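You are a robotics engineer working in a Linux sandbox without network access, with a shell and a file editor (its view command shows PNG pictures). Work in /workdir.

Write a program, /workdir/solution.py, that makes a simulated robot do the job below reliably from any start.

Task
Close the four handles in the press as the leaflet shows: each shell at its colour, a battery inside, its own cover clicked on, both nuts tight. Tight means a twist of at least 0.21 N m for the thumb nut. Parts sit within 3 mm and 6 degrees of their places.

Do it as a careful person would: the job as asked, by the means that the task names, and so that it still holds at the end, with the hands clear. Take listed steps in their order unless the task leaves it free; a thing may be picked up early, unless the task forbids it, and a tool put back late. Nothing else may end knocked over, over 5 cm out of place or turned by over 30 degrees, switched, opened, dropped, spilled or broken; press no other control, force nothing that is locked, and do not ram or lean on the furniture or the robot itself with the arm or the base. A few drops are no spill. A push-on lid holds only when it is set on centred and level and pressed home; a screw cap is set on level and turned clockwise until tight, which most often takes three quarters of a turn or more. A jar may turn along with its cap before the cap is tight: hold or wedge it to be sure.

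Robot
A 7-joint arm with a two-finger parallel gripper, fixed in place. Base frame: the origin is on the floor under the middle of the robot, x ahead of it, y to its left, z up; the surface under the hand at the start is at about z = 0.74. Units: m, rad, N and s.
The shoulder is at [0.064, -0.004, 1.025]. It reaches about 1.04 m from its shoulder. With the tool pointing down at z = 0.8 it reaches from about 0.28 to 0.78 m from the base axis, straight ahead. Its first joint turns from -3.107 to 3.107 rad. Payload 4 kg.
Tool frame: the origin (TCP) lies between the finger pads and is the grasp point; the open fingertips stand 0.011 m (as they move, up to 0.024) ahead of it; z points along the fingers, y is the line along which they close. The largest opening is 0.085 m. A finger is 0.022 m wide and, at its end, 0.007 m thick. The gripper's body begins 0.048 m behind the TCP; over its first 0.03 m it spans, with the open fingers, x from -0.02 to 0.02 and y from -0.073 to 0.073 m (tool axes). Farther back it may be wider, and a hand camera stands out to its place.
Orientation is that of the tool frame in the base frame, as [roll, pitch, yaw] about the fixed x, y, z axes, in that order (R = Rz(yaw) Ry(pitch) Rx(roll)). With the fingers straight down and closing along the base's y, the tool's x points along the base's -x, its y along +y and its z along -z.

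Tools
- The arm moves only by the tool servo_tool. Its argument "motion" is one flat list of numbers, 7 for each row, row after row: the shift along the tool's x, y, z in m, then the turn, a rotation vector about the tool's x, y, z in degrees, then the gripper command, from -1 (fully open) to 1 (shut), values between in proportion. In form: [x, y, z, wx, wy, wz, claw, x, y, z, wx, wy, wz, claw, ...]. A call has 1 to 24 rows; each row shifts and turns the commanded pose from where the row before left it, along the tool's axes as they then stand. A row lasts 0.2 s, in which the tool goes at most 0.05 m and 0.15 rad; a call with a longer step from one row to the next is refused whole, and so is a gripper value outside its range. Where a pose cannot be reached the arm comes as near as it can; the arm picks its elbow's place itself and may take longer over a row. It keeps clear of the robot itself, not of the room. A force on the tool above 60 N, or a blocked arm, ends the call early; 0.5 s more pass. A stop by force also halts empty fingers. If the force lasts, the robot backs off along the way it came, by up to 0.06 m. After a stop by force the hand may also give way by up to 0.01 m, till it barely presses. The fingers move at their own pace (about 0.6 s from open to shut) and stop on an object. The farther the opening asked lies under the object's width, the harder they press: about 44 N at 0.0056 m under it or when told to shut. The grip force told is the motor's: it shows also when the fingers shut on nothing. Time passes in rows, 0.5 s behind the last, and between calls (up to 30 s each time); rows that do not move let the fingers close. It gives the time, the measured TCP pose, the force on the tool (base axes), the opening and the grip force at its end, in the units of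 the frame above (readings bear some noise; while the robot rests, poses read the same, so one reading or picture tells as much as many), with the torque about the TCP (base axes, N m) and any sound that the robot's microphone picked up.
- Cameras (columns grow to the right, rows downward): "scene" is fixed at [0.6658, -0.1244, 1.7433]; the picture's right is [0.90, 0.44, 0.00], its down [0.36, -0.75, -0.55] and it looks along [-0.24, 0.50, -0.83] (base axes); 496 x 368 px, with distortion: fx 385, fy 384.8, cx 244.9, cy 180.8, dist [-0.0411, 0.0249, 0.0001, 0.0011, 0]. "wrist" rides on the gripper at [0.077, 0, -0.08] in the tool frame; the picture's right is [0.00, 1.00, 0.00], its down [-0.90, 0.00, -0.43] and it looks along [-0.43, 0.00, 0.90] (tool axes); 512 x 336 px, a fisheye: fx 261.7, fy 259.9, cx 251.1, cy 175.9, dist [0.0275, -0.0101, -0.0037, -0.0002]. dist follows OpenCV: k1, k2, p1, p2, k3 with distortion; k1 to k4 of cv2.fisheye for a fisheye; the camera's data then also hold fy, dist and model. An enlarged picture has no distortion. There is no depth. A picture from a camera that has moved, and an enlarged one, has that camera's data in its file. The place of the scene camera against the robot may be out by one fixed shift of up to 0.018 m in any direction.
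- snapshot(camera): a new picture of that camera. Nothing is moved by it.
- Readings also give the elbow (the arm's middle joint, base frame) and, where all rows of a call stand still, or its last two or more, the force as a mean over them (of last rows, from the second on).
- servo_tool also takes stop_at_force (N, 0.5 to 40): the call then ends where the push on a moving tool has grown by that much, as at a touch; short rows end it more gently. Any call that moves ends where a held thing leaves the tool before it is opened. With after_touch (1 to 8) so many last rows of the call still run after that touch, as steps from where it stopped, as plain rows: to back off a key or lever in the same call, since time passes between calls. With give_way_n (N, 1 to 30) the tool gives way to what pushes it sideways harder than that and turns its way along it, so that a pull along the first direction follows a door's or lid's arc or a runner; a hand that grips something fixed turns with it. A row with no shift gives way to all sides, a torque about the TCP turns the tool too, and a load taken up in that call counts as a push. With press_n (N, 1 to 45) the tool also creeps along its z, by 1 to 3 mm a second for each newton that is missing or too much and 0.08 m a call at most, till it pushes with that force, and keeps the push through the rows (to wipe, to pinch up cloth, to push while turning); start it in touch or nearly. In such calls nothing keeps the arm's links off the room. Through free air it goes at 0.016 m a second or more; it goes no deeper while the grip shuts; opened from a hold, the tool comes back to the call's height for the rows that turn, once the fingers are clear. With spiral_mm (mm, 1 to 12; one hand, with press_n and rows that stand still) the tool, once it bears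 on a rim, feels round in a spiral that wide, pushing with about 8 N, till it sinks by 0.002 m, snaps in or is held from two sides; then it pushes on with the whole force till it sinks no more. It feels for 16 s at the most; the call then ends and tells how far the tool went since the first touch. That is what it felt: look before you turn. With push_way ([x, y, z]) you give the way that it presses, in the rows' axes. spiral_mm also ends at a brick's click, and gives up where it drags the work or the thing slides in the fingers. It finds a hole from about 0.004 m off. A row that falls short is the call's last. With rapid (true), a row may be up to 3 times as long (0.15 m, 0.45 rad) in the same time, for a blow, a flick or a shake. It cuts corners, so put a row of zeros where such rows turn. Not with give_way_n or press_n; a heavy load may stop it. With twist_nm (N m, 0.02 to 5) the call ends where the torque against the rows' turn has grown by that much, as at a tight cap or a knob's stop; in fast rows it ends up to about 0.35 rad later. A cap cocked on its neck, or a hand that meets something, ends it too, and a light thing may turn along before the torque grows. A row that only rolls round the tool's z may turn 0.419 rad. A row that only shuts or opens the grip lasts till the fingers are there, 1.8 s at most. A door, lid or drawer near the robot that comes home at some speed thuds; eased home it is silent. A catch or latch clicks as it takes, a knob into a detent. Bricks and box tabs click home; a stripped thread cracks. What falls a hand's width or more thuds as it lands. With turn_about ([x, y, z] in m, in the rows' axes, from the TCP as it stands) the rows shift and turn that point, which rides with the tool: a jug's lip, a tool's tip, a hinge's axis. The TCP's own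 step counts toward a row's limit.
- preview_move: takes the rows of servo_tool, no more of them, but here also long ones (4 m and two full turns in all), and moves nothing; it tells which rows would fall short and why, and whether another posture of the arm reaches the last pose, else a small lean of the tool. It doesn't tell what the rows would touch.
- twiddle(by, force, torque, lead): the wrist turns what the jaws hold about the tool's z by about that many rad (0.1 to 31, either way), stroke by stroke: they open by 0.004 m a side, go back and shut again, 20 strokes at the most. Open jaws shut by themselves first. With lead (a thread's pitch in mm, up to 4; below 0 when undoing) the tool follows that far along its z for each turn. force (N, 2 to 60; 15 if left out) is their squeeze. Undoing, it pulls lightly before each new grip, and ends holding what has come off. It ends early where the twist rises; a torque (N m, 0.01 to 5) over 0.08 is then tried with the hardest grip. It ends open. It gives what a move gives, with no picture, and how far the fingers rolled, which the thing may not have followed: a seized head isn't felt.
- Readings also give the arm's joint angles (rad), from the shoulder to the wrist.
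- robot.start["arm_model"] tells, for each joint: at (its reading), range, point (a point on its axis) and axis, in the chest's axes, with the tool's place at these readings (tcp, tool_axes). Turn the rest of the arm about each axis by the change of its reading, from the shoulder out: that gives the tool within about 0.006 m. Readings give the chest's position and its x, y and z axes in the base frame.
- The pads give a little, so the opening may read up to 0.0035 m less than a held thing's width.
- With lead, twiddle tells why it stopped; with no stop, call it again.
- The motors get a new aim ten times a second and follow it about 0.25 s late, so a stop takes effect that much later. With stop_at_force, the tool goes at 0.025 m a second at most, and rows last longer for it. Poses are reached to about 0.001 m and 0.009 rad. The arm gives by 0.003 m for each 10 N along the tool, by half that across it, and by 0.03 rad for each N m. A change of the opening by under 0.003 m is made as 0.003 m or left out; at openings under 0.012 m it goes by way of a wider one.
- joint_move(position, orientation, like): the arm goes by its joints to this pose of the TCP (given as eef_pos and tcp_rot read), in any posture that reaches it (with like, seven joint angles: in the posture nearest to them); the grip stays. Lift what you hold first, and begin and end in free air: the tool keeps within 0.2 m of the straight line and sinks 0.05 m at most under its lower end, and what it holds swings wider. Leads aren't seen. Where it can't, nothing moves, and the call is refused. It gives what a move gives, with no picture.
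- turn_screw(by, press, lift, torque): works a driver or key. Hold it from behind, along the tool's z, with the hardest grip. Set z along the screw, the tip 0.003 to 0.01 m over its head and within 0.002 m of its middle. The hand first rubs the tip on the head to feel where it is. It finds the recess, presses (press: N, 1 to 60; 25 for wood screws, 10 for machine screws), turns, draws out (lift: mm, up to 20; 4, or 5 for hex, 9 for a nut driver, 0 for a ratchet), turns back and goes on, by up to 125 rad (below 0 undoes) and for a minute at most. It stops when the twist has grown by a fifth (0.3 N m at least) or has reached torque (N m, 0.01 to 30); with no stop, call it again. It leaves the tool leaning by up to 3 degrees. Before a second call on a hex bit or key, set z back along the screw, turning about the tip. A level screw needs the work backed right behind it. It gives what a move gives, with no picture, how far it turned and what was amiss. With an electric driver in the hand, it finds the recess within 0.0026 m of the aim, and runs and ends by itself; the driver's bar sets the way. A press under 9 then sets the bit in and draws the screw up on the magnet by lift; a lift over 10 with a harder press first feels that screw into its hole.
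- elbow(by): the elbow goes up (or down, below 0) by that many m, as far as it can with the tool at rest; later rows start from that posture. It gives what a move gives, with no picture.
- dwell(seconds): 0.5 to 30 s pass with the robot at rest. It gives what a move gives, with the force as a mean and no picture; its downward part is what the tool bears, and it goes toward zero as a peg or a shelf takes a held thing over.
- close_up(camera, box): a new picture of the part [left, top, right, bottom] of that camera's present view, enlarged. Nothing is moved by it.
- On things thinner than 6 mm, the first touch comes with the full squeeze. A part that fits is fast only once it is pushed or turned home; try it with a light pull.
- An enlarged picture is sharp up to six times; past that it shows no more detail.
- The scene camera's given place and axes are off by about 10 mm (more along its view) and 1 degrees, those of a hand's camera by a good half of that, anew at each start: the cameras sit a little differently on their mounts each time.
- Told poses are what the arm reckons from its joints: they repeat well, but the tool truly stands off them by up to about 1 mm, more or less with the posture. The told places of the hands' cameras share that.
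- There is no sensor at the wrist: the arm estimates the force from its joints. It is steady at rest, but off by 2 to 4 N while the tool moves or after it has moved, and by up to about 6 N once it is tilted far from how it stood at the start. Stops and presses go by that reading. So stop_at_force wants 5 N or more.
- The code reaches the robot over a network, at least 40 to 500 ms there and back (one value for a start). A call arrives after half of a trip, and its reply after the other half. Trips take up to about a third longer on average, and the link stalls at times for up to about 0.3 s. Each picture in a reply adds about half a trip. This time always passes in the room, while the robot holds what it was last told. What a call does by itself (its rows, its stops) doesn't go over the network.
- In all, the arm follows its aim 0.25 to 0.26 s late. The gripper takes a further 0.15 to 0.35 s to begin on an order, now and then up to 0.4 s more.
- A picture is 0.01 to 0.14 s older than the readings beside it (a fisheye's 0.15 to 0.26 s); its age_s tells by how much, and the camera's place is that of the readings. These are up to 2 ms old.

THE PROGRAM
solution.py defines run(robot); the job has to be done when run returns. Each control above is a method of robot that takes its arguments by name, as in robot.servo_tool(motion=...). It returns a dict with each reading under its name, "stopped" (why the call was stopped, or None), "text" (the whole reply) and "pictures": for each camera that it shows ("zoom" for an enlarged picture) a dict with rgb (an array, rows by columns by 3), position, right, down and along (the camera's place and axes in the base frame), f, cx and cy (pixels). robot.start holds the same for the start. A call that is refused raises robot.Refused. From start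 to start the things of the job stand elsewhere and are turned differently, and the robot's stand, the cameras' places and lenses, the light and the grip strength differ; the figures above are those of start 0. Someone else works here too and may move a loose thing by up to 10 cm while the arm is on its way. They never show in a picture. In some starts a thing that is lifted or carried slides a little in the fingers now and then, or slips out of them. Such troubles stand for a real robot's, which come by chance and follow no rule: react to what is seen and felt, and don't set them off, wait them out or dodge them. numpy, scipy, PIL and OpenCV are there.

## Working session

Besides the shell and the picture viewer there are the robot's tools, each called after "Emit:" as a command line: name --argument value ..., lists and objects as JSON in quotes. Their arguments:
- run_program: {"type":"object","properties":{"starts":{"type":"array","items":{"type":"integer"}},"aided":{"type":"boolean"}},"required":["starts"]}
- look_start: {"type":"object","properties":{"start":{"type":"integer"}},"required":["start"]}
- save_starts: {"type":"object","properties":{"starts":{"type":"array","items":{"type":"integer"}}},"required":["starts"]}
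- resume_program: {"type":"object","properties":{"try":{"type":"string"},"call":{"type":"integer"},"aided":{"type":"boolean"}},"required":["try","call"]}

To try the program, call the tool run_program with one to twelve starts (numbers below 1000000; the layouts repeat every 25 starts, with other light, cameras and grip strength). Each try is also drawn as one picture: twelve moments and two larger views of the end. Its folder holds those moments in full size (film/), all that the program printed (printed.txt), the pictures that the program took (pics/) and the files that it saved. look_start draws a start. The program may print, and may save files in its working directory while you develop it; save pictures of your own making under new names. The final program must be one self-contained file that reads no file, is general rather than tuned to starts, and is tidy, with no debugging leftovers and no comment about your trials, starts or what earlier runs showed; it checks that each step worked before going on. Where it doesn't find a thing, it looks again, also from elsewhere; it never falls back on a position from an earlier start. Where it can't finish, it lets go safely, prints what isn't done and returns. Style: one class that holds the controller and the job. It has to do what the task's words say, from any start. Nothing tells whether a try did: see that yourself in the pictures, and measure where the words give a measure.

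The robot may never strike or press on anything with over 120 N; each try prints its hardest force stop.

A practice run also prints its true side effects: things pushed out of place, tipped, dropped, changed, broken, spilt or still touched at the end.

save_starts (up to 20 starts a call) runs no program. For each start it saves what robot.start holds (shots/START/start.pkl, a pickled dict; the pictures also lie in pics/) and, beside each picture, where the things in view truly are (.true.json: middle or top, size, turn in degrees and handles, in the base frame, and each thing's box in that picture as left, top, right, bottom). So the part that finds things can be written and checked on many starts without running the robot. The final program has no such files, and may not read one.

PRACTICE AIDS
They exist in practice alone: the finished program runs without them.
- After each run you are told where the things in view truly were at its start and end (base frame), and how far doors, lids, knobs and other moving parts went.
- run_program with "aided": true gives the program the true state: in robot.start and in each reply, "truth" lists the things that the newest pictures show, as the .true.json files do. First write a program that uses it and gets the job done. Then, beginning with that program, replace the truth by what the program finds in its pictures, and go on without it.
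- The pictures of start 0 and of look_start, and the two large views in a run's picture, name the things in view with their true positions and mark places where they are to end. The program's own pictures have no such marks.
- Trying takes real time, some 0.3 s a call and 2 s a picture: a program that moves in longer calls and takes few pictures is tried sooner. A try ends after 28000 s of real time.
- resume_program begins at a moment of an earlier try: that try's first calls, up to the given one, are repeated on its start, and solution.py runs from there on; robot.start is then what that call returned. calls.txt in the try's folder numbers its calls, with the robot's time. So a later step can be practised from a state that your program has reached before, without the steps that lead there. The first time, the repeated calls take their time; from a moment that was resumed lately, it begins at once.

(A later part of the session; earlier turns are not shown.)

```bash
cd /workdir && cat src/a_geometry.py src/b_models.py src/c_arm.py
```

```text
"""Closes four handles in the press: shells, batteries, covers, clamp bar and thumb nuts.

Lengths are in mm and angles in degrees, except joint angles. A pose is a 4 x 4 matrix.
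A thing's frame lies in the middle of its underside, with x along it (toward the fork).
The press's frame lies in the middle of the plate's top, with x away from the colour labels.
"""
from functools import cache
from itertools import product, takewhile
from types import SimpleNamespace as Item

import cv2
import numpy as np
from numpy.linalg import inv, norm
from scipy.optimize import least_squares, linear_sum_assignment
from scipy.signal import fftconvolve
from scipy.spatial import ConvexHull
from scipy.spatial.transform import Rotation


# ---------------------------------------------------------------- poses

def pose(x=0, y=0, z=0, rx=0, ry=0, rz=0):
    """A pose from a shift and a rotation vector; arrays give a stack of poses."""
    v = np.stack(np.broadcast_arrays(x, y, z, rx, ry, rz), -1).astype(float)
    T = np.tile(np.eye(4), v.shape[:-1] + (1, 1))
    T[..., :3, :3] = Rotation.from_rotvec(v[..., 3:], degrees=True).as_matrix()
    T[..., :3, 3] = v[..., :3]
    return T


def vector(T):
    """The shift and the rotation vector of a pose."""
    return np.r_[T[:3, 3], Rotation.from_matrix(T[:3, :3]).as_rotvec(degrees=True)]


def moved(T, points):
    return np.asarray(points, float) @ np.swapaxes(T[..., :3, :3], -1, -2) + T[..., None, :3, 3]


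def raised(T, height):
    return pose(z=height) @ T


def backed(T, distance):
    """A tool pose drawn back as nearly upward as can be without moving along the line in which the fingers close."""
    up = [0, 0, 1] - T[2, 1] * T[:3, 1]
    return pose(*distance * up / norm(up)) @ T


def turning(a, b):
    """The least turn that takes one direction to another."""
    axis = np.cross(a, b)
    return pose(0, 0, 0, *axis * np.degrees(np.arctan2(norm(axis), np.dot(a, b))) / max(norm(axis), 1e-9))


def wrap(angle):
    return (angle + 180) % 360 - 180


def heading(T):
    return np.degrees(np.arctan2(T[1, 0], T[0, 0]))


def slant(T):
    """The angle between a pose's z axis and the vertical."""
    return np.degrees(np.arccos(min(abs(T[2, 2]), 1)))


def apart(A, B):
    """The level distance between two poses."""
    return norm(A[:2, 3] - B[:2, 3])


def rect(x0, x1, y0, y1, z):
    return np.array([[x0, y0, z], [x1, y0, z], [x1, y1, z], [x0, y1, z]], float)


def block(x0, x1, y0, y1, z0, z1):
    return np.vstack([rect(x0, x1, y0, y1, z0), rect(x0, x1, y0, y1, z1)])


def disc(x, y, z, radius):
    a = np.arange(20) * np.pi / 10
    return np.c_[x + radius * np.cos(a), y + radius * np.sin(a), np.full(len(a), z)]


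def cylinder(x, y, z0, z1, radius):
    return np.vstack([disc(x, y, z0, radius), disc(x, y, z1, radius)])


def is_solid(points):
    return len(points) > 4 and np.ptp(points[:, 2]) > 0


def lattice(x0, x1, y0, y1, z0, z1, step):
    """Points on the faces of a block."""
    axes = [np.linspace(a, b, int(np.ceil(abs(b - a) / step)) + 1) for a, b in ((x0, x1), (y0, y1), (z0, z1))]
    P = np.stack(np.meshgrid(*axes), -1).reshape(-1, 3)
    return P[((P == [x0, y0, z0]) | (P == [x1, y1, z1])).any(1)]


# ---------------------------------------------------------------- the things of the job
# A shape is a list of convex parts, each with the contrast that its outline shows.

BRIGHT, DARK, ANY, UNSEEN = 1, -1, 0, None
SIDES = (-1, 1)
TABLE_Z = 740
PLATE_HEIGHT = 13.6
NEST_Y = (-105, -35, 35, 105)
STUDS = ((-4, -158), (-4, 158))
STUD_HEIGHT = 60
PLATE = rect(-75, 75, -179, 179, 0)
CLEAR_OF_EDGE_X = -130
SEARCH_PLACES = ((-150, 380), (-170, 130), (-170, -130), (-150, -380), (80, -400), (70, -140), (70, 140), (80, 400))
LEAFLET = np.array([[0, -210, 0], [0, 210, 0], [193, 210, 265], [193, -210, 265]], float)


def label(y):
    return rect(-72.1, -55, y - 24, y + 24, 0)


def press_shape():
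    shape = [(PLATE, BRIGHT)]
    shape += [(disc(62.1 * a, 166.3 * b, 0, 2), DARK) for a, b in product(SIDES, SIDES)]
    guide = ((0, 0), (6, 0), (6, 36), (3, 36), (0, 31.2))
    for y in NEST_Y:
        shape.append((label(y), ANY))
        for x, s in product((-34, 30), SIDES):
            shape.append((np.array([[x + 6 * e, y + s * (22.6 + d), z] for e in SIDES for d, z in guide]), DARK))
        for x, s, half in ((-45.1, -1, 12), (61.05, 1, 20)):
            shape.append((np.array([[x + s * d, y + half * e, z] for e in SIDES for d, z in guide]), DARK))
        key = np.vstack([block(38.45, 61, y - 10.5, y + 10.5, 0, 8), rect(41.5, 61, y - 7.5, y + 7.5, 12)])
        shape.append((key, DARK))
    for x, y in STUDS:
        shape += [(cylinder(x, y, 0, 36, 9), UNSEEN), (cylinder(x, y, 36, STUD_HEIGHT, 4), UNSEEN)]
    return shape


def shell_shape():
    parts = [rect(-52.5, -51.4, -19, 19, 27), rect(27.3, 28.55, -10.5, 10.5, 7.5), disc(12.2, 15.45, 16.5, 2)]
    for s in SIDES:
        parts += [rect(-49, 37, 20.4 * s, 21.9 * s, 27), disc(-47.7, 16.7 * s, 26, 2), disc(45.8, 16.4 * s, 17.5, 2.25),
                  rect(50.05, 51.6, 13 * s, 17 * s, 16.4), rect(44.5, 50, 11.8 * s, 12.95 * s, 16.4)]
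    return [(part, BRIGHT) for part in parts]


def cover_shape():
    flank = ((22, 0), (22, 1.5), (20.7, 4.7), (17.6, 6))
    parts = [[[x, s * y, z] for s in SIDES for y, z in flank for x in (-51 + z / 15, 20.2)]]
    for s in SIDES:
        parts.append([[x, s * y, z] for y, z in flank + ((12.95, 6), (12.95, 0)) for x in (15, 45.6)]
                     + [[51.6, s * y, z] for y in (12.95, 22) for z in (0, 1.9)])
    return [(np.array(part, float), ANY) for part in parts]


def battery_shape():
    return [(rect(-18, 18, -10, 10, 24), BRIGHT)]


def bar_shape():
    return [(rect(-174, 174, -11, 11, 17), BRIGHT)] + [(disc(158 * s, 0, 17, 5.1), DARK) for s in SIDES]


def nut_shape():
    return [(disc(0, 0, 17, 6.1), BRIGHT), (cylinder(0, 0, 3.5, 17, 16), DARK)]


PRESS = press_shape()

# size: length, width, height. turn: the turn after which it looks the same. stands: the heights over the table
# at which it is looked for. score, share: how well its outline must match.
KINDS = {
    'shell': Item(shape=shell_shape(), size=(105, 44, 27), turn=360, count=4, stands=(0,), score=0.2, share=0.72),
    'battery': Item(shape=battery_shape(), size=(53, 38, 24), turn=180, count=4, stands=(0,), score=0.6, share=0.93),
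    'cover': Item(shape=cover_shape(), size=(103, 44, 6), turn=360, count=4, stands=(13, 0), score=0.65, share=0.6),
    'bar': Item(shape=bar_shape(), size=(348, 22, 17), turn=180, count=1, stands=(0,), score=0.25, share=0.75),
    'nut': Item(shape=nut_shape(), size=(32, 32, 17), turn=0, count=2, stands=(0,), score=0.3, share=0.8),
}
CLOSE_SHAPES = {'bar': [(rect(-174, 174, -11, 11, 17), ANY)],
                'nut': [(disc(0, 0, 17, 6.1), BRIGHT), (disc(0, 0, 17, 4.35), DARK)]}
HUES = {'blue': 208, 'yellow': 50, 'green': 146, 'pink': 338}
SHELL_IN_NEST, BATTERY_IN_SHELL, COVER_ON_SHELL = pose(8.7), pose(-17.6, 0, 1.6), pose(-2.6, 0, 27.2)
BAR_ON_STUDS = pose(-4, 0, 34, rz=90)
NUT_ON_TIP, NUT_ON_BAR = 58.7, 50.4
NUT_TORQUE = 0.32


def close_shape(kind):
    return CLOSE_SHAPES.get(kind, KINDS[kind].shape)


def body(kind, T=np.eye(4), margin=0):
    """The corners of a convex body that holds a thing."""
    length, width, height = KINDS[kind].size
    x, y = length / 2 + margin, width / 2 + margin
    return moved(T, cylinder(0, 0, 0, height, x) if kind == 'nut' else block(-x, x, -y, y, 0, height))


@cache
def skin(kind):
    """Points all over that body."""
    length, width, height = KINDS[kind].size
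    if kind == 'nut':
        return np.vstack([body(kind), cylinder(0, 0, 0, height, 8)])
    return lattice(-length / 2, length / 2, -width / 2, width / 2, 0, height, 8)


def middle(kind):
    return pose(z=KINDS[kind].size[2] / 2)


def press_bodies(T):
    return [moved(T, points) for points, _ in PRESS if is_solid(points) or points is PLATE]


def leaflet_bodies(T):
    """The leaning leaflet as a flight of steps."""
    return [moved(T, rect(193 * k / 60, 230, -210, 210, 265 * (k + 1) / 60)) for k in range(60)]


def rest_bodies(covers):
    """The board and the rails of the cover rest, where most of the covers' poses agree that it stands."""
    votes = np.array([T @ pose(x, y, -13) for T, x, y in product(covers, (-71, 74), (-38, 38))])
    agree = norm(votes[:, None, :2, 3] - votes[:, :2, 3], axis=2) < 8
    votes = votes[agree[agree.sum(1).argmax()]]
    T = pose(*votes[:, :3, 3].mean(0), rz=heading(votes[0]))
    rails = [block(x - 4, x + 4, -70, 70, 4, 13) for x in (-104, -41, 41, 104)]
    return [moved(T, points) for points in [block(-131, 131, -71, 71, 0, 4)] + rails]


# ---------------------------------------------------------------- the arm and its hand

DOWN = pose(rx=180)
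CAMERA_PLACE = np.array([77, 0, -80])
FULLY_OPEN = 85
ROW_SHIFT, CARRY_SHIFT, ROW_TURN = 46, 22, 8
GRID_CORNER, GRID_SIZE = np.array([-550, -800]), (1200, 1600)


def fingertip(opening):
    """How far the fingertips stand ahead of the TCP."""
    return 24 - 57.15 * (0.996 - np.sqrt(1 - (opening / 114.3 - 0.09) ** 2))


def finger_blocks(opening):
    y, z = opening / 2, fingertip(opening)
    links = ((11, 0, 7, 0, 8), (11, 0, 11, 8, 36), (19, -1, 13, 35, 70), (13, 13, 32, 42, 70))
    return [(-x, x, s * (y + y0), s * (y + y1), z - z1, z - z0) for s in SIDES for x, y0, y1, z0, z1 in links]


def hand_blocks(opening):
    """The fingers, the gripper's body, the cameras and the wrist, in the tool's frame."""
    return finger_blocks(opening) + [(-20, 20, -73, 73, -78, -48), (-46, 46, -46, 46, -360, -78),
                                     (46, 104, -24, 24, -125, -66), (-72, -46, -26, 26, -135, -88),
                                     (46, 85, -52, 52, -215, -140)]


@cache
def hand_points(opening, step):
    """Points all over the hand, a step apart on the fingers."""
    return np.vstack([lattice(*b, step if b[5] > -30 and b[4] > -60 else 16) for b in hand_blocks(opening)])


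@cache
def hand_outline(opening):
    corners = np.vstack([block(*b) for b in hand_blocks(opening)])
    return corners[ConvexHull(corners).vertices]


def arm_measures(start):
    model = start['arm_model']
    joints = 1000 * np.array([*model['point'], model['tcp']])
    shoulder = 1000 * np.array(start['chest position']) + [joints[0, 0], joints[0, 1], joints[1, 2]]
    return Item(shoulder=shoulder, lengths=norm(np.diff(joints[1::2], axis=0), axis=1))


def joint_angles(arm, T):
    """The joint angles that put the tool at T with the elbow up."""
    upper, fore, hand = arm.lengths
    wrist = T[..., :3, 3] - hand * T[..., :3, 2] - arm.shoulder
    reach = norm(wrist, axis=-1)
    turn = np.arctan2(wrist[..., 1], wrist[..., 0])
    bend = np.arccos(np.clip((reach ** 2 - upper ** 2 - fore ** 2) / (2 * upper * fore), -1, 1))
    lean = np.arccos(wrist[..., 2] / reach) - np.arctan2(fore * np.sin(bend), upper + fore * np.cos(bend))
    M = pose(ry=-np.degrees(lean + bend)) @ pose(rz=-np.degrees(turn)) @ T @ pose(rz=180)
    sign = np.where(M[..., 0, 2] < 0, -1, 1)
    return np.stack([turn, lean, 0 * turn, bend, -np.arctan2(sign * M[..., 1, 2], sign * M[..., 0, 2]),
                     sign * np.arccos(np.clip(M[..., 2, 2], -1, 1)),
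                     -np.arctan2(sign * M[..., 2, 1], -sign * M[..., 2, 0])], -1)


def reachable(arm, T, slack=0):
    q = abs(joint_angles(arm, T))
    return ((q[..., 3] > 0.35 - slack) & (q[..., 3] < 2.47 + slack / 4) & (q[..., 4] < 1.2 + 2 * slack)
            & (q[..., 5] < 1.9 + slack / 2) & (q[..., 6] < 2.75 + slack))


def bearing(arm, T):
    return np.degrees(np.arctan2(T[1, 3] - arm.shoulder[1], T[0, 3] - arm.shoulder[0]))


def route(arm, A, B, lift=0, pull=0):
    """The way of the tool from A to B, bowed upward and toward the robot, as a function of 0 to 1.

    The tool turns the way round that the last joint allows."""
    def split(T):
        tilt = turning([0, 0, -1], T[:3, 2])
        return vector(tilt)[3:], heading(inv(tilt) @ T)

    (tilt_a, yaw_a), (tilt_b, yaw_b) = split(A), split(B)
    turn = wrap(yaw_b - yaw_a)
    if abs(turn) > 20:
        turn = wrap(yaw_b - bearing(arm, B)) - wrap(yaw_a - bearing(arm, A)) + wrap(bearing(arm, B) - bearing(arm, A))
    inward = (arm.shoulder - (A[:3, 3] + B[:3, 3]) / 2) * [1, 1, 0]
    bow = pull * inward / norm(inward) + [0, 0, lift]

    def at(s):
        place = A[:3, 3] + np.outer(s, B[:3, 3] - A[:3, 3]) + np.outer(1 - (2 * s - 1) ** 6, bow)
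        return pose(*place.T, *(tilt_a + np.outer(s, tilt_b - tilt_a)).T) @ pose(rz=yaw_a + s * turn) @ DOWN
    return at


def waypoints(way, shift=ROW_SHIFT, turn=ROW_TURN):
    """Poses along a way, one for each row, with a soft start and a soft end."""
    s = np.linspace(0, 1, 200)
    T = way(s)
    steps = inv(T[:-1]) @ T[1:]
    turns = np.degrees(Rotation.from_matrix(steps[:, :3, :3]).magnitude())
    effort = np.r_[0, np.cumsum(np.maximum(norm(steps[:, :3, 3], axis=1) / shift, turns / turn) + 1e-9)]
    rows = np.arange(np.ceil(effort[-1] + 1.6))
    done = np.cumsum(np.minimum(np.minimum(rows, rows[::-1]) * 0.4 + 0.4, 1))
    return way(np.interp(done / done[-1] * effort[-1], effort, s))


def height_map(frame, bodies, margin):
    """The heights of convex bodies, widened by a margin, on a grid of 1 mm in the press's frame."""
    heights = np.full(GRID_SIZE, -PLATE_HEIGHT, np.float32)
    for points in sorted((moved(inv(frame), points) for points in bodies), key=lambda points: points[:, 2].max()):
        hull = cv2.convexHull(np.int32(np.rint(16 * (points[:, :2] - GRID_CORNER)[:, ::-1])))
        cv2.fillConvexPoly(heights, hull, float(points[:, 2].max()), shift=4)
    brush = cv2.getStructuringElement(cv2.MORPH_ELLIPSE, (2 * margin + 1,) * 2)
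    return Item(frame=frame, heights=cv2.dilate(heights, brush))


def clearances(ground, T, points):
    """How far each point of a body at pose T stays above a height map."""
    P = moved(inv(ground.frame) @ T, points)
    cell = np.clip(np.rint(P[..., :2] - GRID_CORNER).astype(int), 0, np.subtract(GRID_SIZE, 1))
    return P[..., 2] - ground.heights[cell[..., 0], cell[..., 1]]


def headroom(ground, T, points):
    return clearances(ground, T, points).min(-1)
```

```bash
cd /workdir && sed -n 1,430p src/g_job.py
```

```text
# ---------------------------------------------------------------- the controller and the job

class HandlePressJob:
    """Drives the robot through the leaflet's steps, checking each of them."""

    def __init__(self, robot):
        self.robot, self.state = robot, robot.start
        self.arm = arm_measures(robot.start)
        self.mount, self.bias = np.eye(4), np.zeros(3)
        self.aim = self.tool()
        self.camera = inv(self.aim) @ make_view(robot.start['pictures']['wrist']).told
        self.opening = FULLY_OPEN
        self.press = self.leaflet = self.held = self.lost = None
        self.things, self.fixtures, self.rest, self.table, self.nests, self.tried = [], [], [], [], [], []
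        self.snaps = self.misses = 0

    # ------------------------------------------------------------ moving

    def tool(self):
        """The tool's measured pose."""
        T = pose(*1000 * np.array(self.state['eef_pos']) + self.bias)
        T[:3, :3] = Rotation.from_euler('xyz', self.state['tcp_rot']).as_matrix()
        return T

    def width(self):
        return 1000 * self.state['grip_width']

    def servo(self, poses=(), rest=0, **options):
        """Takes the tool through poses, a row for each, and rests. Gives the reason if it was stopped."""
        chain = [self.aim, *poses]
        chain += chain[-1:] * rest
        claw = 1 - 2 * self.opening / FULLY_OPEN
        rows = [[*vector(inv(A) @ B) / [1000, 1000, 1000, 1, 1, 1], claw] for A, B in zip(chain, chain[1:])]
        for first in range(0, len(rows), 24):
            self.state = self.robot.servo_tool(motion=np.ravel(rows[first:first + 24]).tolist(), **options)
            self.snaps += 'snap' in str(self.state.get('heard'))
            if self.state['stopped']:
                self.aim = self.tool()
                return self.state['stopped']
        self.aim = chain[-1]
        return None

    def settle(self):
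        """At rest in free air the commanded pose is where the tool is."""
        miss = vector(inv(self.aim) @ self.tool())
        if norm(miss[:3]) > 1.5 or norm(miss[3:]) > 0.7:
            self.aim = self.tool()

    def straight(self, T, rest=0, shift=ROW_SHIFT, **options):
        return self.servo(waypoints(route(self.arm, self.aim, T), shift), rest, **options)

    def swing(self, T):
        """Goes to T by the joints, into the posture with the elbow up."""
        try:
            self.state = self.robot.joint_move(position=((T[:3, 3] - self.bias) / 1000).tolist(),
                                               orientation=Rotation.from_matrix(T[:3, :3]).as_euler('xyz').tolist(),
                                               like=joint_angles(self.arm, T).tolist())
        except self.robot.Refused:
            return False
        self.aim = T
        self.servo(rest=1)
        self.settle()
        return True

    def obstacles(self, but=None):
        things = [t for t in self.things if t is not but and t.state != 'held']
        return self.fixtures + self.rest + [body(t.kind, t.pose) for t in things]

    def moving_points(self):
        """Points on the hand and on what it holds."""
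        if not self.held:
            return hand_points(self.opening, 8)
        return np.vstack([hand_points(self.held.hold.width, 8), moved(self.held.in_hand, skin(self.held.kind))])

    def over(self, T, least=APPROACH):
        """The lowest pose straight over T from which the hand and its load are free to travel."""
        ground, points = height_map(self.press, self.obstacles(), 10), self.moving_points()
        while (least < 130 and headroom(ground, raised(T, least), points) < 10
               and reachable(self.arm, raised(T, least + 4), 0.1)):
            least += 4
        return raised(T, least)

    def twisted(self):
        """Whether the wrist has turned over or the elbow has swung aside."""
        return abs(self.state['joint angles'][4]) > 1.5 or abs(self.state['joint angles'][2]) > 1.25

    def untwist(self):
        """Brings the arm back into its usual posture, high up in front of the press."""
        homes = [self.viewpoint(self.press @ pose(-120), 320, turn, pitch)
                 for pitch, turn in product((15, 40), (0, -60, 60))]
        self.straight(raised(self.aim, 40))
        self.straight(pose(*homes[0][:3, 3] - self.aim[:3, 3]) @ self.aim, rest=1)
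        self.settle()
        return any(map(self.swing, homes))

    def clear_way(self, T):
        """The lowest way to T that clears all that is known."""
        ground, points = height_map(self.press, self.obstacles(), 10), self.moving_points()
        best = None
        for lift, pull in sorted(product((0, 20, 40, 70, 110), (0, 40, 90, 160)), key=lambda bow: 2 * bow[0] + bow[1]):
            way = route(self.arm, self.aim, T, lift, pull)
            poses = waypoints(way, 10, 4)
            room = headroom(ground, np.array([self.aim, *poses]), points)
            lack = max(min(8, room[0] - 1, room[-1] - 1) - room.min(), 0) + np.sum(~reachable(self.arm, poses, 0.2))
            if best is None or lack < best[0]:
                best = lack, way
            if lack == 0:
                break
        return best[1]

    def travel(self, T):
        """Goes to T through free air. Gives the reason if it was stopped."""
        for _ in range(2):
            if self.twisted():
                self.untwist()
            stopped = self.servo(waypoints(self.clear_way(T), CARRY_SHIFT if self.held else ROW_SHIFT), rest=2)
            if stopped:
                return stopped
            self.settle()
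            if not self.twisted() or abs(self.state['joint angles'][5]) < 0.6:
                break
        return None

    def set_fingers(self, opening):
        self.opening = opening
        self.servo(rest=3)

    # ------------------------------------------------------------ looking

    def look(self, at=None):
        """A picture from the wrist, enlarged round these points if any."""
        if at is None:
            picture = self.robot.snapshot(camera='wrist')['pictures']['wrist']
        else:
            lens = self.robot.start['pictures']['wrist']
            uv = pixels(lens, moved(inv(self.tool() @ self.camera @ self.mount), at))
            limit = np.array(lens['rgb'].shape[1::-1])
            half = np.clip(np.ptp(uv, axis=0).max() / 2 + 12, 60, 145)
            centre = np.clip((uv.min(0) + uv.max(0)) / 2, half, limit - half)
            box = np.r_[centre - half, centre + half].astype(int).tolist()
            picture = self.robot.close_up(camera='wrist', box=box)['pictures']['zoom']
        view = make_view(picture, self.mount)
        view.tool = self.tool()
        grow = np.array([-1, 1, 0, 0, 0, 1])
        return without(view, [moved(view.tool, block(*b + grow)) for b in finger_blocks(self.width())])

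    def viewpoint(self, target, distance, turn=0, pitch=15):
        """A reachable tool pose from which the wrist camera sees the target's origin clear of the fingers."""
        sight = CAMERA_PLACE + distance * np.array([-np.sin(0.35), 0, np.cos(0.35)])
        pitches = pitch + np.array([0, 5, -8, 10, -15, 18, 25, 35])
        poses = pose(*target[:3, 3], rz=bearing(self.arm, target) + turn) @ pose(ry=-pitches) @ DOWN @ pose(*-sight)
        clear = headroom(height_map(pose(*target[:3, 3]), self.fixtures, 10), poses, hand_points(FULLY_OPEN, 8)) > 10
        return poses[np.argmax(2 * clear + reachable(self.arm, poses))]

    def look_from(self, *viewpoint):
        self.opening = FULLY_OPEN
        self.travel(self.viewpoint(*viewpoint))
        return self.look()

    def locate_press(self):
        """Finds the press and gives the wrist's picture of it from above."""
        level_with_plate = pose(z=TABLE_Z + PLATE_HEIGHT)
        guess = find_press(make_view(self.robot.start['pictures']['scene']), level_with_plate @ pose(400, 100), 650)
        sweep = [level_with_plate @ pose(rz=angle) @ pose(550) for angle in (45, 0, -45, 90, -90)]
        for target in ([] if guess is None else [guess]) + sweep:
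            target = pose(*target[:2, 3], level_with_plate[2, 3])
            if self.swing(self.viewpoint(target, 370)):
                view = self.look()
                self.press = find_press(view, target, 330)
                if self.press is not None:
                    self.press[2, 3] = level_with_plate[2, 3]
                    return view
        raise RuntimeError('the press was not found')

    def survey(self):
        """Finds the press, the true seat of the wrist camera, the leaflet and the loose things."""
        views = [self.locate_press()]
        self.fixtures = press_bodies(self.press) + leaflet_bodies(self.press @ pose(130, 0, -PLATE_HEIGHT))
        for spread in (1, 0.7, 1.2):
            for x, y, distance, turn, pitch in ((20, -330, 350, 0, 15), (0, -60, 210, -55, 0), (20, -50, 220, 0, 25),
                                                (0, 50, 200, 0, -5), (0, 60, 210, 55, 0), (20, 330, 350, 0, 15)):
                views.append(self.look_from(self.press @ pose(x, y * spread), distance, turn * spread, pitch))
            seat = calibrate(views, self.press)
            if seat:
                break
        else:
            raise RuntimeError('the press could not be measured')
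        self.press, self.mount = seat.press, seat.mount
        self.align_readings(views)
        views = [remounted(view, self.mount) for view in views]
        self.nests = [Item(colour=colour, y=y, shell=self.press @ pose(0, y) @ SHELL_IN_NEST)
                      for colour, y in zip(read_labels(views, self.press), NEST_Y)]
        self.leaflet = find_leaflet(views, self.press)
        if self.leaflet is not None:
            self.fixtures = press_bodies(self.press) + leaflet_bodies(self.leaflet)
            self.table += [moved(self.leaflet, LEAFLET[:2])]
        self.table += [moved(self.press, PLATE)]
        for view in (views[-1], views[1], views[0]):
            self.observe(view)
        self.search(lambda: all(len(self.loose(kind)) >= KINDS[kind].count for kind in KINDS))
        covers = sorted(self.loose('cover'), key=lambda cover: cover.blur)
        resting = [cover.pose for cover in covers if cover.pose[2, 3] > TABLE_Z + 6]
        self.rest = rest_bodies(resting) if resting else []

    def align_readings(self, views):
        """Finds the fixed shift between the told poses of the tool and those of its camera."""
        terms = np.vstack([np.c_[np.eye(3), view.tool[:3, :3]] for view in views])
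        shifts = np.concatenate([view.told[:3, 3] - view.tool[:3, 3] for view in views])
        self.bias, self.camera[:3, 3] = np.linalg.lstsq(terms, shifts, rcond=None)[0].reshape(2, 3)
        self.aim = pose(*self.bias) @ self.aim

    def loose(self, kind):
        return [thing for thing in self.things if thing.kind == kind and thing.state == 'loose']

    def forget(self, thing):
        thing.state = 'gone'
        self.things = [t for t in self.things if t is not thing]

    def observe(self, view):
        """Brings the list of loose things up to date with what a picture shows."""
        fixed = [moved(self.press, PLATE)] + [body(t.kind, t.pose) for t in self.things if t.state == 'placed']
        view = without(view, fixed + ([] if self.leaflet is None else [moved(self.leaflet, LEAFLET)]))
        for thing in [thing for kind in KINDS for thing in self.loose(kind)]:
            spec = KINDS[thing.kind]
            shown = edge_points(view, spec.shape, thing.pose).shown
            if shown > 0.3 and obliqueness(view, thing.pose) < 42 and not thing.tumbled:
                fit, blur = follow(view, thing), pixel_size(view, thing.pose) / shown ** 2
                if fit.share > 0.85 * spec.share:
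                    if blur < 1.2 * thing.blur and thing.kind != 'bar':
                        thing.pose, thing.blur = fit.pose, blur
                elif shown > 0.6:
                    self.forget(thing)
        table_z = self.press[2, 3] - PLATE_HEIGHT
        reach = (view.pose[2, 3] - table_z) / -view.pose[2, 2]
        window = pose(*(view.pose[:2, 3] + reach * view.pose[:2, 2]), table_z)
        for kind in KINDS:
            if sum(thing.kind == kind and thing.state == 'placed' for thing in self.things) < KINDS[kind].count:
                rest = without(view, [body(t.kind, t.pose, 1) for t in self.things])
                for thing in find_things(rest, kind, window, min(0.9 * reach, 330)):
                    self.take_note(thing)

    def take_note(self, thing):
        """Adds a thing that was newly seen, in place of what was known of it."""
        x, y, _ = moved(inv(self.press), thing.pose[:3, 3])[0]
        if not (-330 < x < 330 and abs(y) < 640):
            return
        for old in self.loose(thing.kind):
            if apart(old.pose, thing.pose) < 25 or thing.colour != 'black' and old.colour == thing.colour:
                self.forget(old)
        self.things.append(thing)
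        self.table.append(body(thing.kind, thing.pose))

    def wanted(self, kind):
        """The loose things of a kind that have a place to go to."""
        return [thing for thing in self.loose(kind) if self.place_for(thing)]

    def look_round(self, T):
        self.observe(self.look_from(pose(*T[:2, 3], self.press[2, 3]), 270))

    def search(self, enough):
        """Looks over the table from more and more sides until enough is seen. Tells whether it was."""
        for (distance, turn), place in product(((290, 0), (240, 40)), SEARCH_PLACES):
            if not enough():
                self.observe(self.look_from(self.press @ pose(*place), distance, turn))
        return bool(enough())

    def examine(self, lost, near, close):
        """The best fit of a thing that may lie anyhow round a point, from three sides, wide or close."""
        kind, views = lost.kind, []
        reach = KINDS[kind].size[0] / 2 + 25
        around = moved(level(near), block(-reach, reach, -reach, reach, -20, 20))
        for turn in (-110, 0, 110) if self.state['joint angles'][6] < 0 else (110, 0, -110):
            self.opening = FULLY_OPEN
            self.travel(self.viewpoint(near, 230 if close else 270, turn, -8))
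            view = self.look(around if close and kind != 'bar' else None)
            views.append(view if self.leaflet is None else without(view, [moved(self.leaflet, LEAFLET)]))
        known = [(moved(self.press, PLATE), 'steel')]
        known += [(moved(self.press, label(nest.y)), nest.colour) for nest in self.nests]
        known += [(points, 'black') for points in self.rest]
        known += [(moved(t.pose, points), t.colour) for t in sorted(self.things, key=lambda t: t.pose[2, 3])
                  for points, look in SKETCHES[t.kind] if look == 'own']
        known += [(moved(self.press, points), 'black' if contrast else 'steel')
                  for points, contrast in PRESS if is_solid(points)]
        others = [body(t.kind, t.pose) for t in self.things if (t.kind, t.state) != ('shell', 'placed')]
        ground = height_map(self.press, press_bodies(self.press) + self.rest + others, 0)
        guesses = scattered(kind, ground, near, 15, 3000) if close else scattered(kind, ground, near, 135, 24000)
        fit = find_stray(views, kind, lost.colour, known, ground, np.concatenate([guesses, [near @ inv(middle(kind))]]))
        fit.views = views
        return fit

    def hunt(self, lost):
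        """Looks for a thing that may have fallen: where it was lost, then ever farther off. Gives it, or None."""
        places = sorted((self.press @ pose(*place) for place in SEARCH_PLACES), key=lambda T: apart(T, lost.pose))
        best = Item(score=0.3, pose=None)
        for place in [pose(*lost.pose[:2, 3], self.press[2, 3])] + places:
            lead = self.examine(lost, place, close=False)
            if lead.score > 0.3:
                fit = self.examine(lost, lead.pose @ middle(lost.kind), close=True)
                if fit.score > best.score:
                    best, best.views = fit, lead.views
            if best.score > (0.5 if lost.colour == 'black' else 0.35):
                break
        if best.pose is None:
            return None
        flat = laid_flat(lost.kind, best.pose, self.press[2, 3] - PLATE_HEIGHT)
        off = vector(inv(flat) @ best.pose)
        free = (headroom(height_map(self.press, self.obstacles(), 1), flat, skin(lost.kind)) > -0.5
                and norm(off[:3]) < 8 and norm(off[3:]) < 15)
        thing = loose_thing(lost.kind, lost.colour, flat if free else best.pose, 0, not free or flat[2, 2] < 0.9)
        self.take_note(thing)
        self.observe(best.views[1])
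        return thing

    # ------------------------------------------------------------ planning

    def place_for(self, thing):
        """The nearest open place that a thing belongs in, or None."""
        places = {
            'shell': [(nest, nest.shell) for nest in self.nests if nest.colour == thing.colour],
            'battery': [(nest, nest.shell @ BATTERY_IN_SHELL) for nest in self.nests],
            'cover': [(nest, nest.shell @ COVER_ON_SHELL) for nest in self.nests if nest.colour == thing.colour],
            'bar': [(None, self.press @ BAR_ON_STUDS)],
            'nut': [(None, self.press @ pose(x, y, NUT_ON_TIP)) for x, y in STUDS],
        }
        placed = [t for t in self.things if t.kind == thing.kind and t.state == 'placed']
        for nest, T in sorted(places[thing.kind], key=lambda place: apart(place[1], thing.pose)):
            if all(apart(t.pose, T) > 20 for t in placed):
                return Item(nest=nest, pose=T)
        return None

    def delivery(self, kind, place, hold, posts):
        """The turn of its place into which a thing can be put with this hold, or None."""
        goals = alike(kind, place.pose)
        tools = release_pose(kind, goals, hold.pose)
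        for k in np.argsort(twist_cost(self.arm, tools))[:3]:
            if workable(self.arm, tools[k]) and hand_clears(posts, tools[k], hold, hold.width + 8):
                return goals[k]
        return None

    def plan(self, thing):
        """The best hold on a thing, and the pose that it can be brought to with it, if any."""
        place = self.place_for(thing)
        holds = [hold for hold in grasps(thing.kind) if thing.pose[2, 2] > (0.3 if hold.width < 5 else 0.85)]
        holds += rough_holds(thing) if thing.tumbled else []
        tools = thing.pose @ np.array([hold.pose for hold in holds])
        costs = np.array([hold.cost for hold in holds]) + twist_cost(self.arm, tools)
        for T in self.tried:
            costs += 3 * (norm((tools - T)[:, :3] * [40, 40, 40, 1], axis=(1, 2)) < 9)
        costs[~workable(self.arm, tools) | (tools[:, 2, 2] > -0.55) | (abs(tools[:, 2, 1]) > 0.55)] = np.inf
        direct = not (thing.kind == 'bar' and thing.tumbled)
        grounds = [height_map(self.press, self.obstacles(but=thing), margin) for margin in (1, 2, 4, 7)]
        posts = height_map(self.press, press_bodies(self.press), 2)
        best = Item(thing=thing, cost=np.inf)
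        for k in np.argsort(costs):
            if costs[k] >= best.cost:
                break
            hold = holds[k]
            room = sum(1 for _ in takewhile(lambda ground: hand_clears(ground, tools[k], hold, hold.opening), grounds))
            grazes = thing.tumbled and not room and hand_clears(grounds[0], raised(tools[k], 2.5), hold, hold.opening)
            cost = costs[k] + (16 if grazes else np.inf, 9, 3.5, 0.7, 0)[room]
            if cost < best.cost:
                goal = self.delivery(thing.kind, place, hold, posts) if hold.final and direct else None
                cost += 6 * (goal is None)
                if cost < best.cost:
                    best = Item(thing=thing, hold=hold, place=place, goal=goal, cost=cost)
        return best

    def on_table(self, points, overhang=0):
        """Whether points lie over the part of the table on which things have been seen."""
        known = cv2.convexHull(np.float32(np.vstack(self.table)[:, :2]))
        return all(cv2.pointPolygonTest(known, point[:2].tolist(), True) > -overhang for point in points)

    def way_out(self, thing):
        """Where to set the fingertips on a thing, or round the bar, and how to shift it for the best hold, or None."""
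        kind, start, best = thing.kind, thing.pose, Item(cost=np.inf)
        ground = height_map(self.press, self.obstacles(but=thing), 0)
        sunk = np.minimum(clearances(ground, start, skin(kind)), 0).mean()
        centre = start @ middle(kind)
        top = raised(centre, chord(kind, start))
        if kind == 'bar':
            opening, tools = 36, [tips_on(raised(centre @ pose(s * x), -4), heading(start) + turn)
                                  for x, s, turn in product((70, 140, 150, 162), SIDES, (0, 180))]
        else:
            opening, tools = 0, [tips_on(top, bearing(self.arm, top) + turn, pitch)
                                 for pitch, turn in product((0, 20, 35), (0, 45, -45, 90))]
        for distance, angle in product((25, 50, 80, 110), np.radians(np.arange(0, 360, 22.5) + heading(self.press))):
            shift = distance * np.array([np.cos(angle), np.sin(angle)])
            steps = pose(*np.outer(shift, np.linspace(0, 1, 12)))
            jam = sunk - np.minimum(clearances(ground, steps @ start, skin(kind)), 0).mean(1).min()
            tool = next((T for T in tools if workable(self.arm, steps @ T).all()
                         and headroom(ground, steps @ T, hand_points(opening, 4)).min() > 1), None)
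            if tool is not None and jam < 1 and self.on_table(body(kind, steps[-1] @ start), 15):
                thing.pose = steps[-1] @ start
                thing.pose = raised(thing.pose, -max(headroom(ground, thing.pose, skin(kind)), 0))
                cost = min(self.plan(thing).cost, 60) + distance / 15 + 30 * jam
                if cost < best.cost:
                    best = Item(cost=cost, tool=tool, opening=opening, shift=shift)
        thing.pose = start
        return best if best.cost < np.inf else None

    def free_spot(self, thing):
        """Where and how to let the held thing go on the table, so that it can then be taken in a better hold."""
        kind, hold = thing.kind, Item(pose=inv(thing.in_hand), width=thing.hold.width)
        again = next(hold for hold in grasps(kind) if hold.height > 0)
        x, y, turn = np.meshgrid(np.arange(-260, 140, 20), np.arange(-500, 501, 20), np.arange(0, 360, 15))
        grid = self.press @ pose(x.ravel(), y.ravel(), -PLATE_HEIGHT, rz=turn.ravel())
        ways = landings(kind, hold)
        for k in np.argsort(ways.costs)[:12]:
            held = ways.tools[k] @ thing.in_hand
            corners = body(kind, held)
            edge = pose(*corners[corners[:, 2] < corners[:, 2].min() + 1].mean(0))
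            lying = raised(edge @ turning(held[:3, :3] @ ways.faces[k], [0, 0, 1]) @ inv(edge) @ held, -ways.drops[k])
            spots = grid @ pose(*-(lying @ middle(kind))[:2, 3])
            foot = np.vstack([moved(T, skin(kind)) for T in (held, lying)]) * [1, 1, 0] + [0, 0, 1]
            tools, later = spots @ ways.tools[k], spots @ pose(*lying[:2, 3], rz=heading(lying)) @ again.pose
            costs = (norm(spots[:, :2, 3] - thing.pose[:2, 3], axis=1) / 200
                     + norm(spots[:, :2, 3] - self.press[:2, 3], axis=1) / 300
                     + twist_cost(self.arm, tools) + twist_cost(self.arm, later))
            order = np.argsort(costs)
            order = order[(workable(self.arm, tools) & workable(self.arm, raised(later, 25)))[order]]
            rooms = (30, -25), (20, 0), (12, 0), (8, 10), (5, 20), (3, 30)
            for margin, overhang in rooms[2:] if ways.topples[k] < 5 else rooms:
                ground = height_map(self.press, self.obstacles(), margin)
                hand = height_map(self.press, self.obstacles(), min(margin, 12))
                for n in order[headroom(ground, spots[order], foot[::2]) > 0]:
                    if (self.on_table(body(kind, spots[n] @ lying), overhang)
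                            and hand_clears(hand, raised(tools[n], 3), hold, hold.width + LET_GO)
                            and hand_clears(hand, later[n], again, again.opening)):
                        return Item(tool=tools[n], lying=spots[n] @ lying, drop=ways.drops[k],
                                    gentle=ways.costs[k] < 3.5)
```

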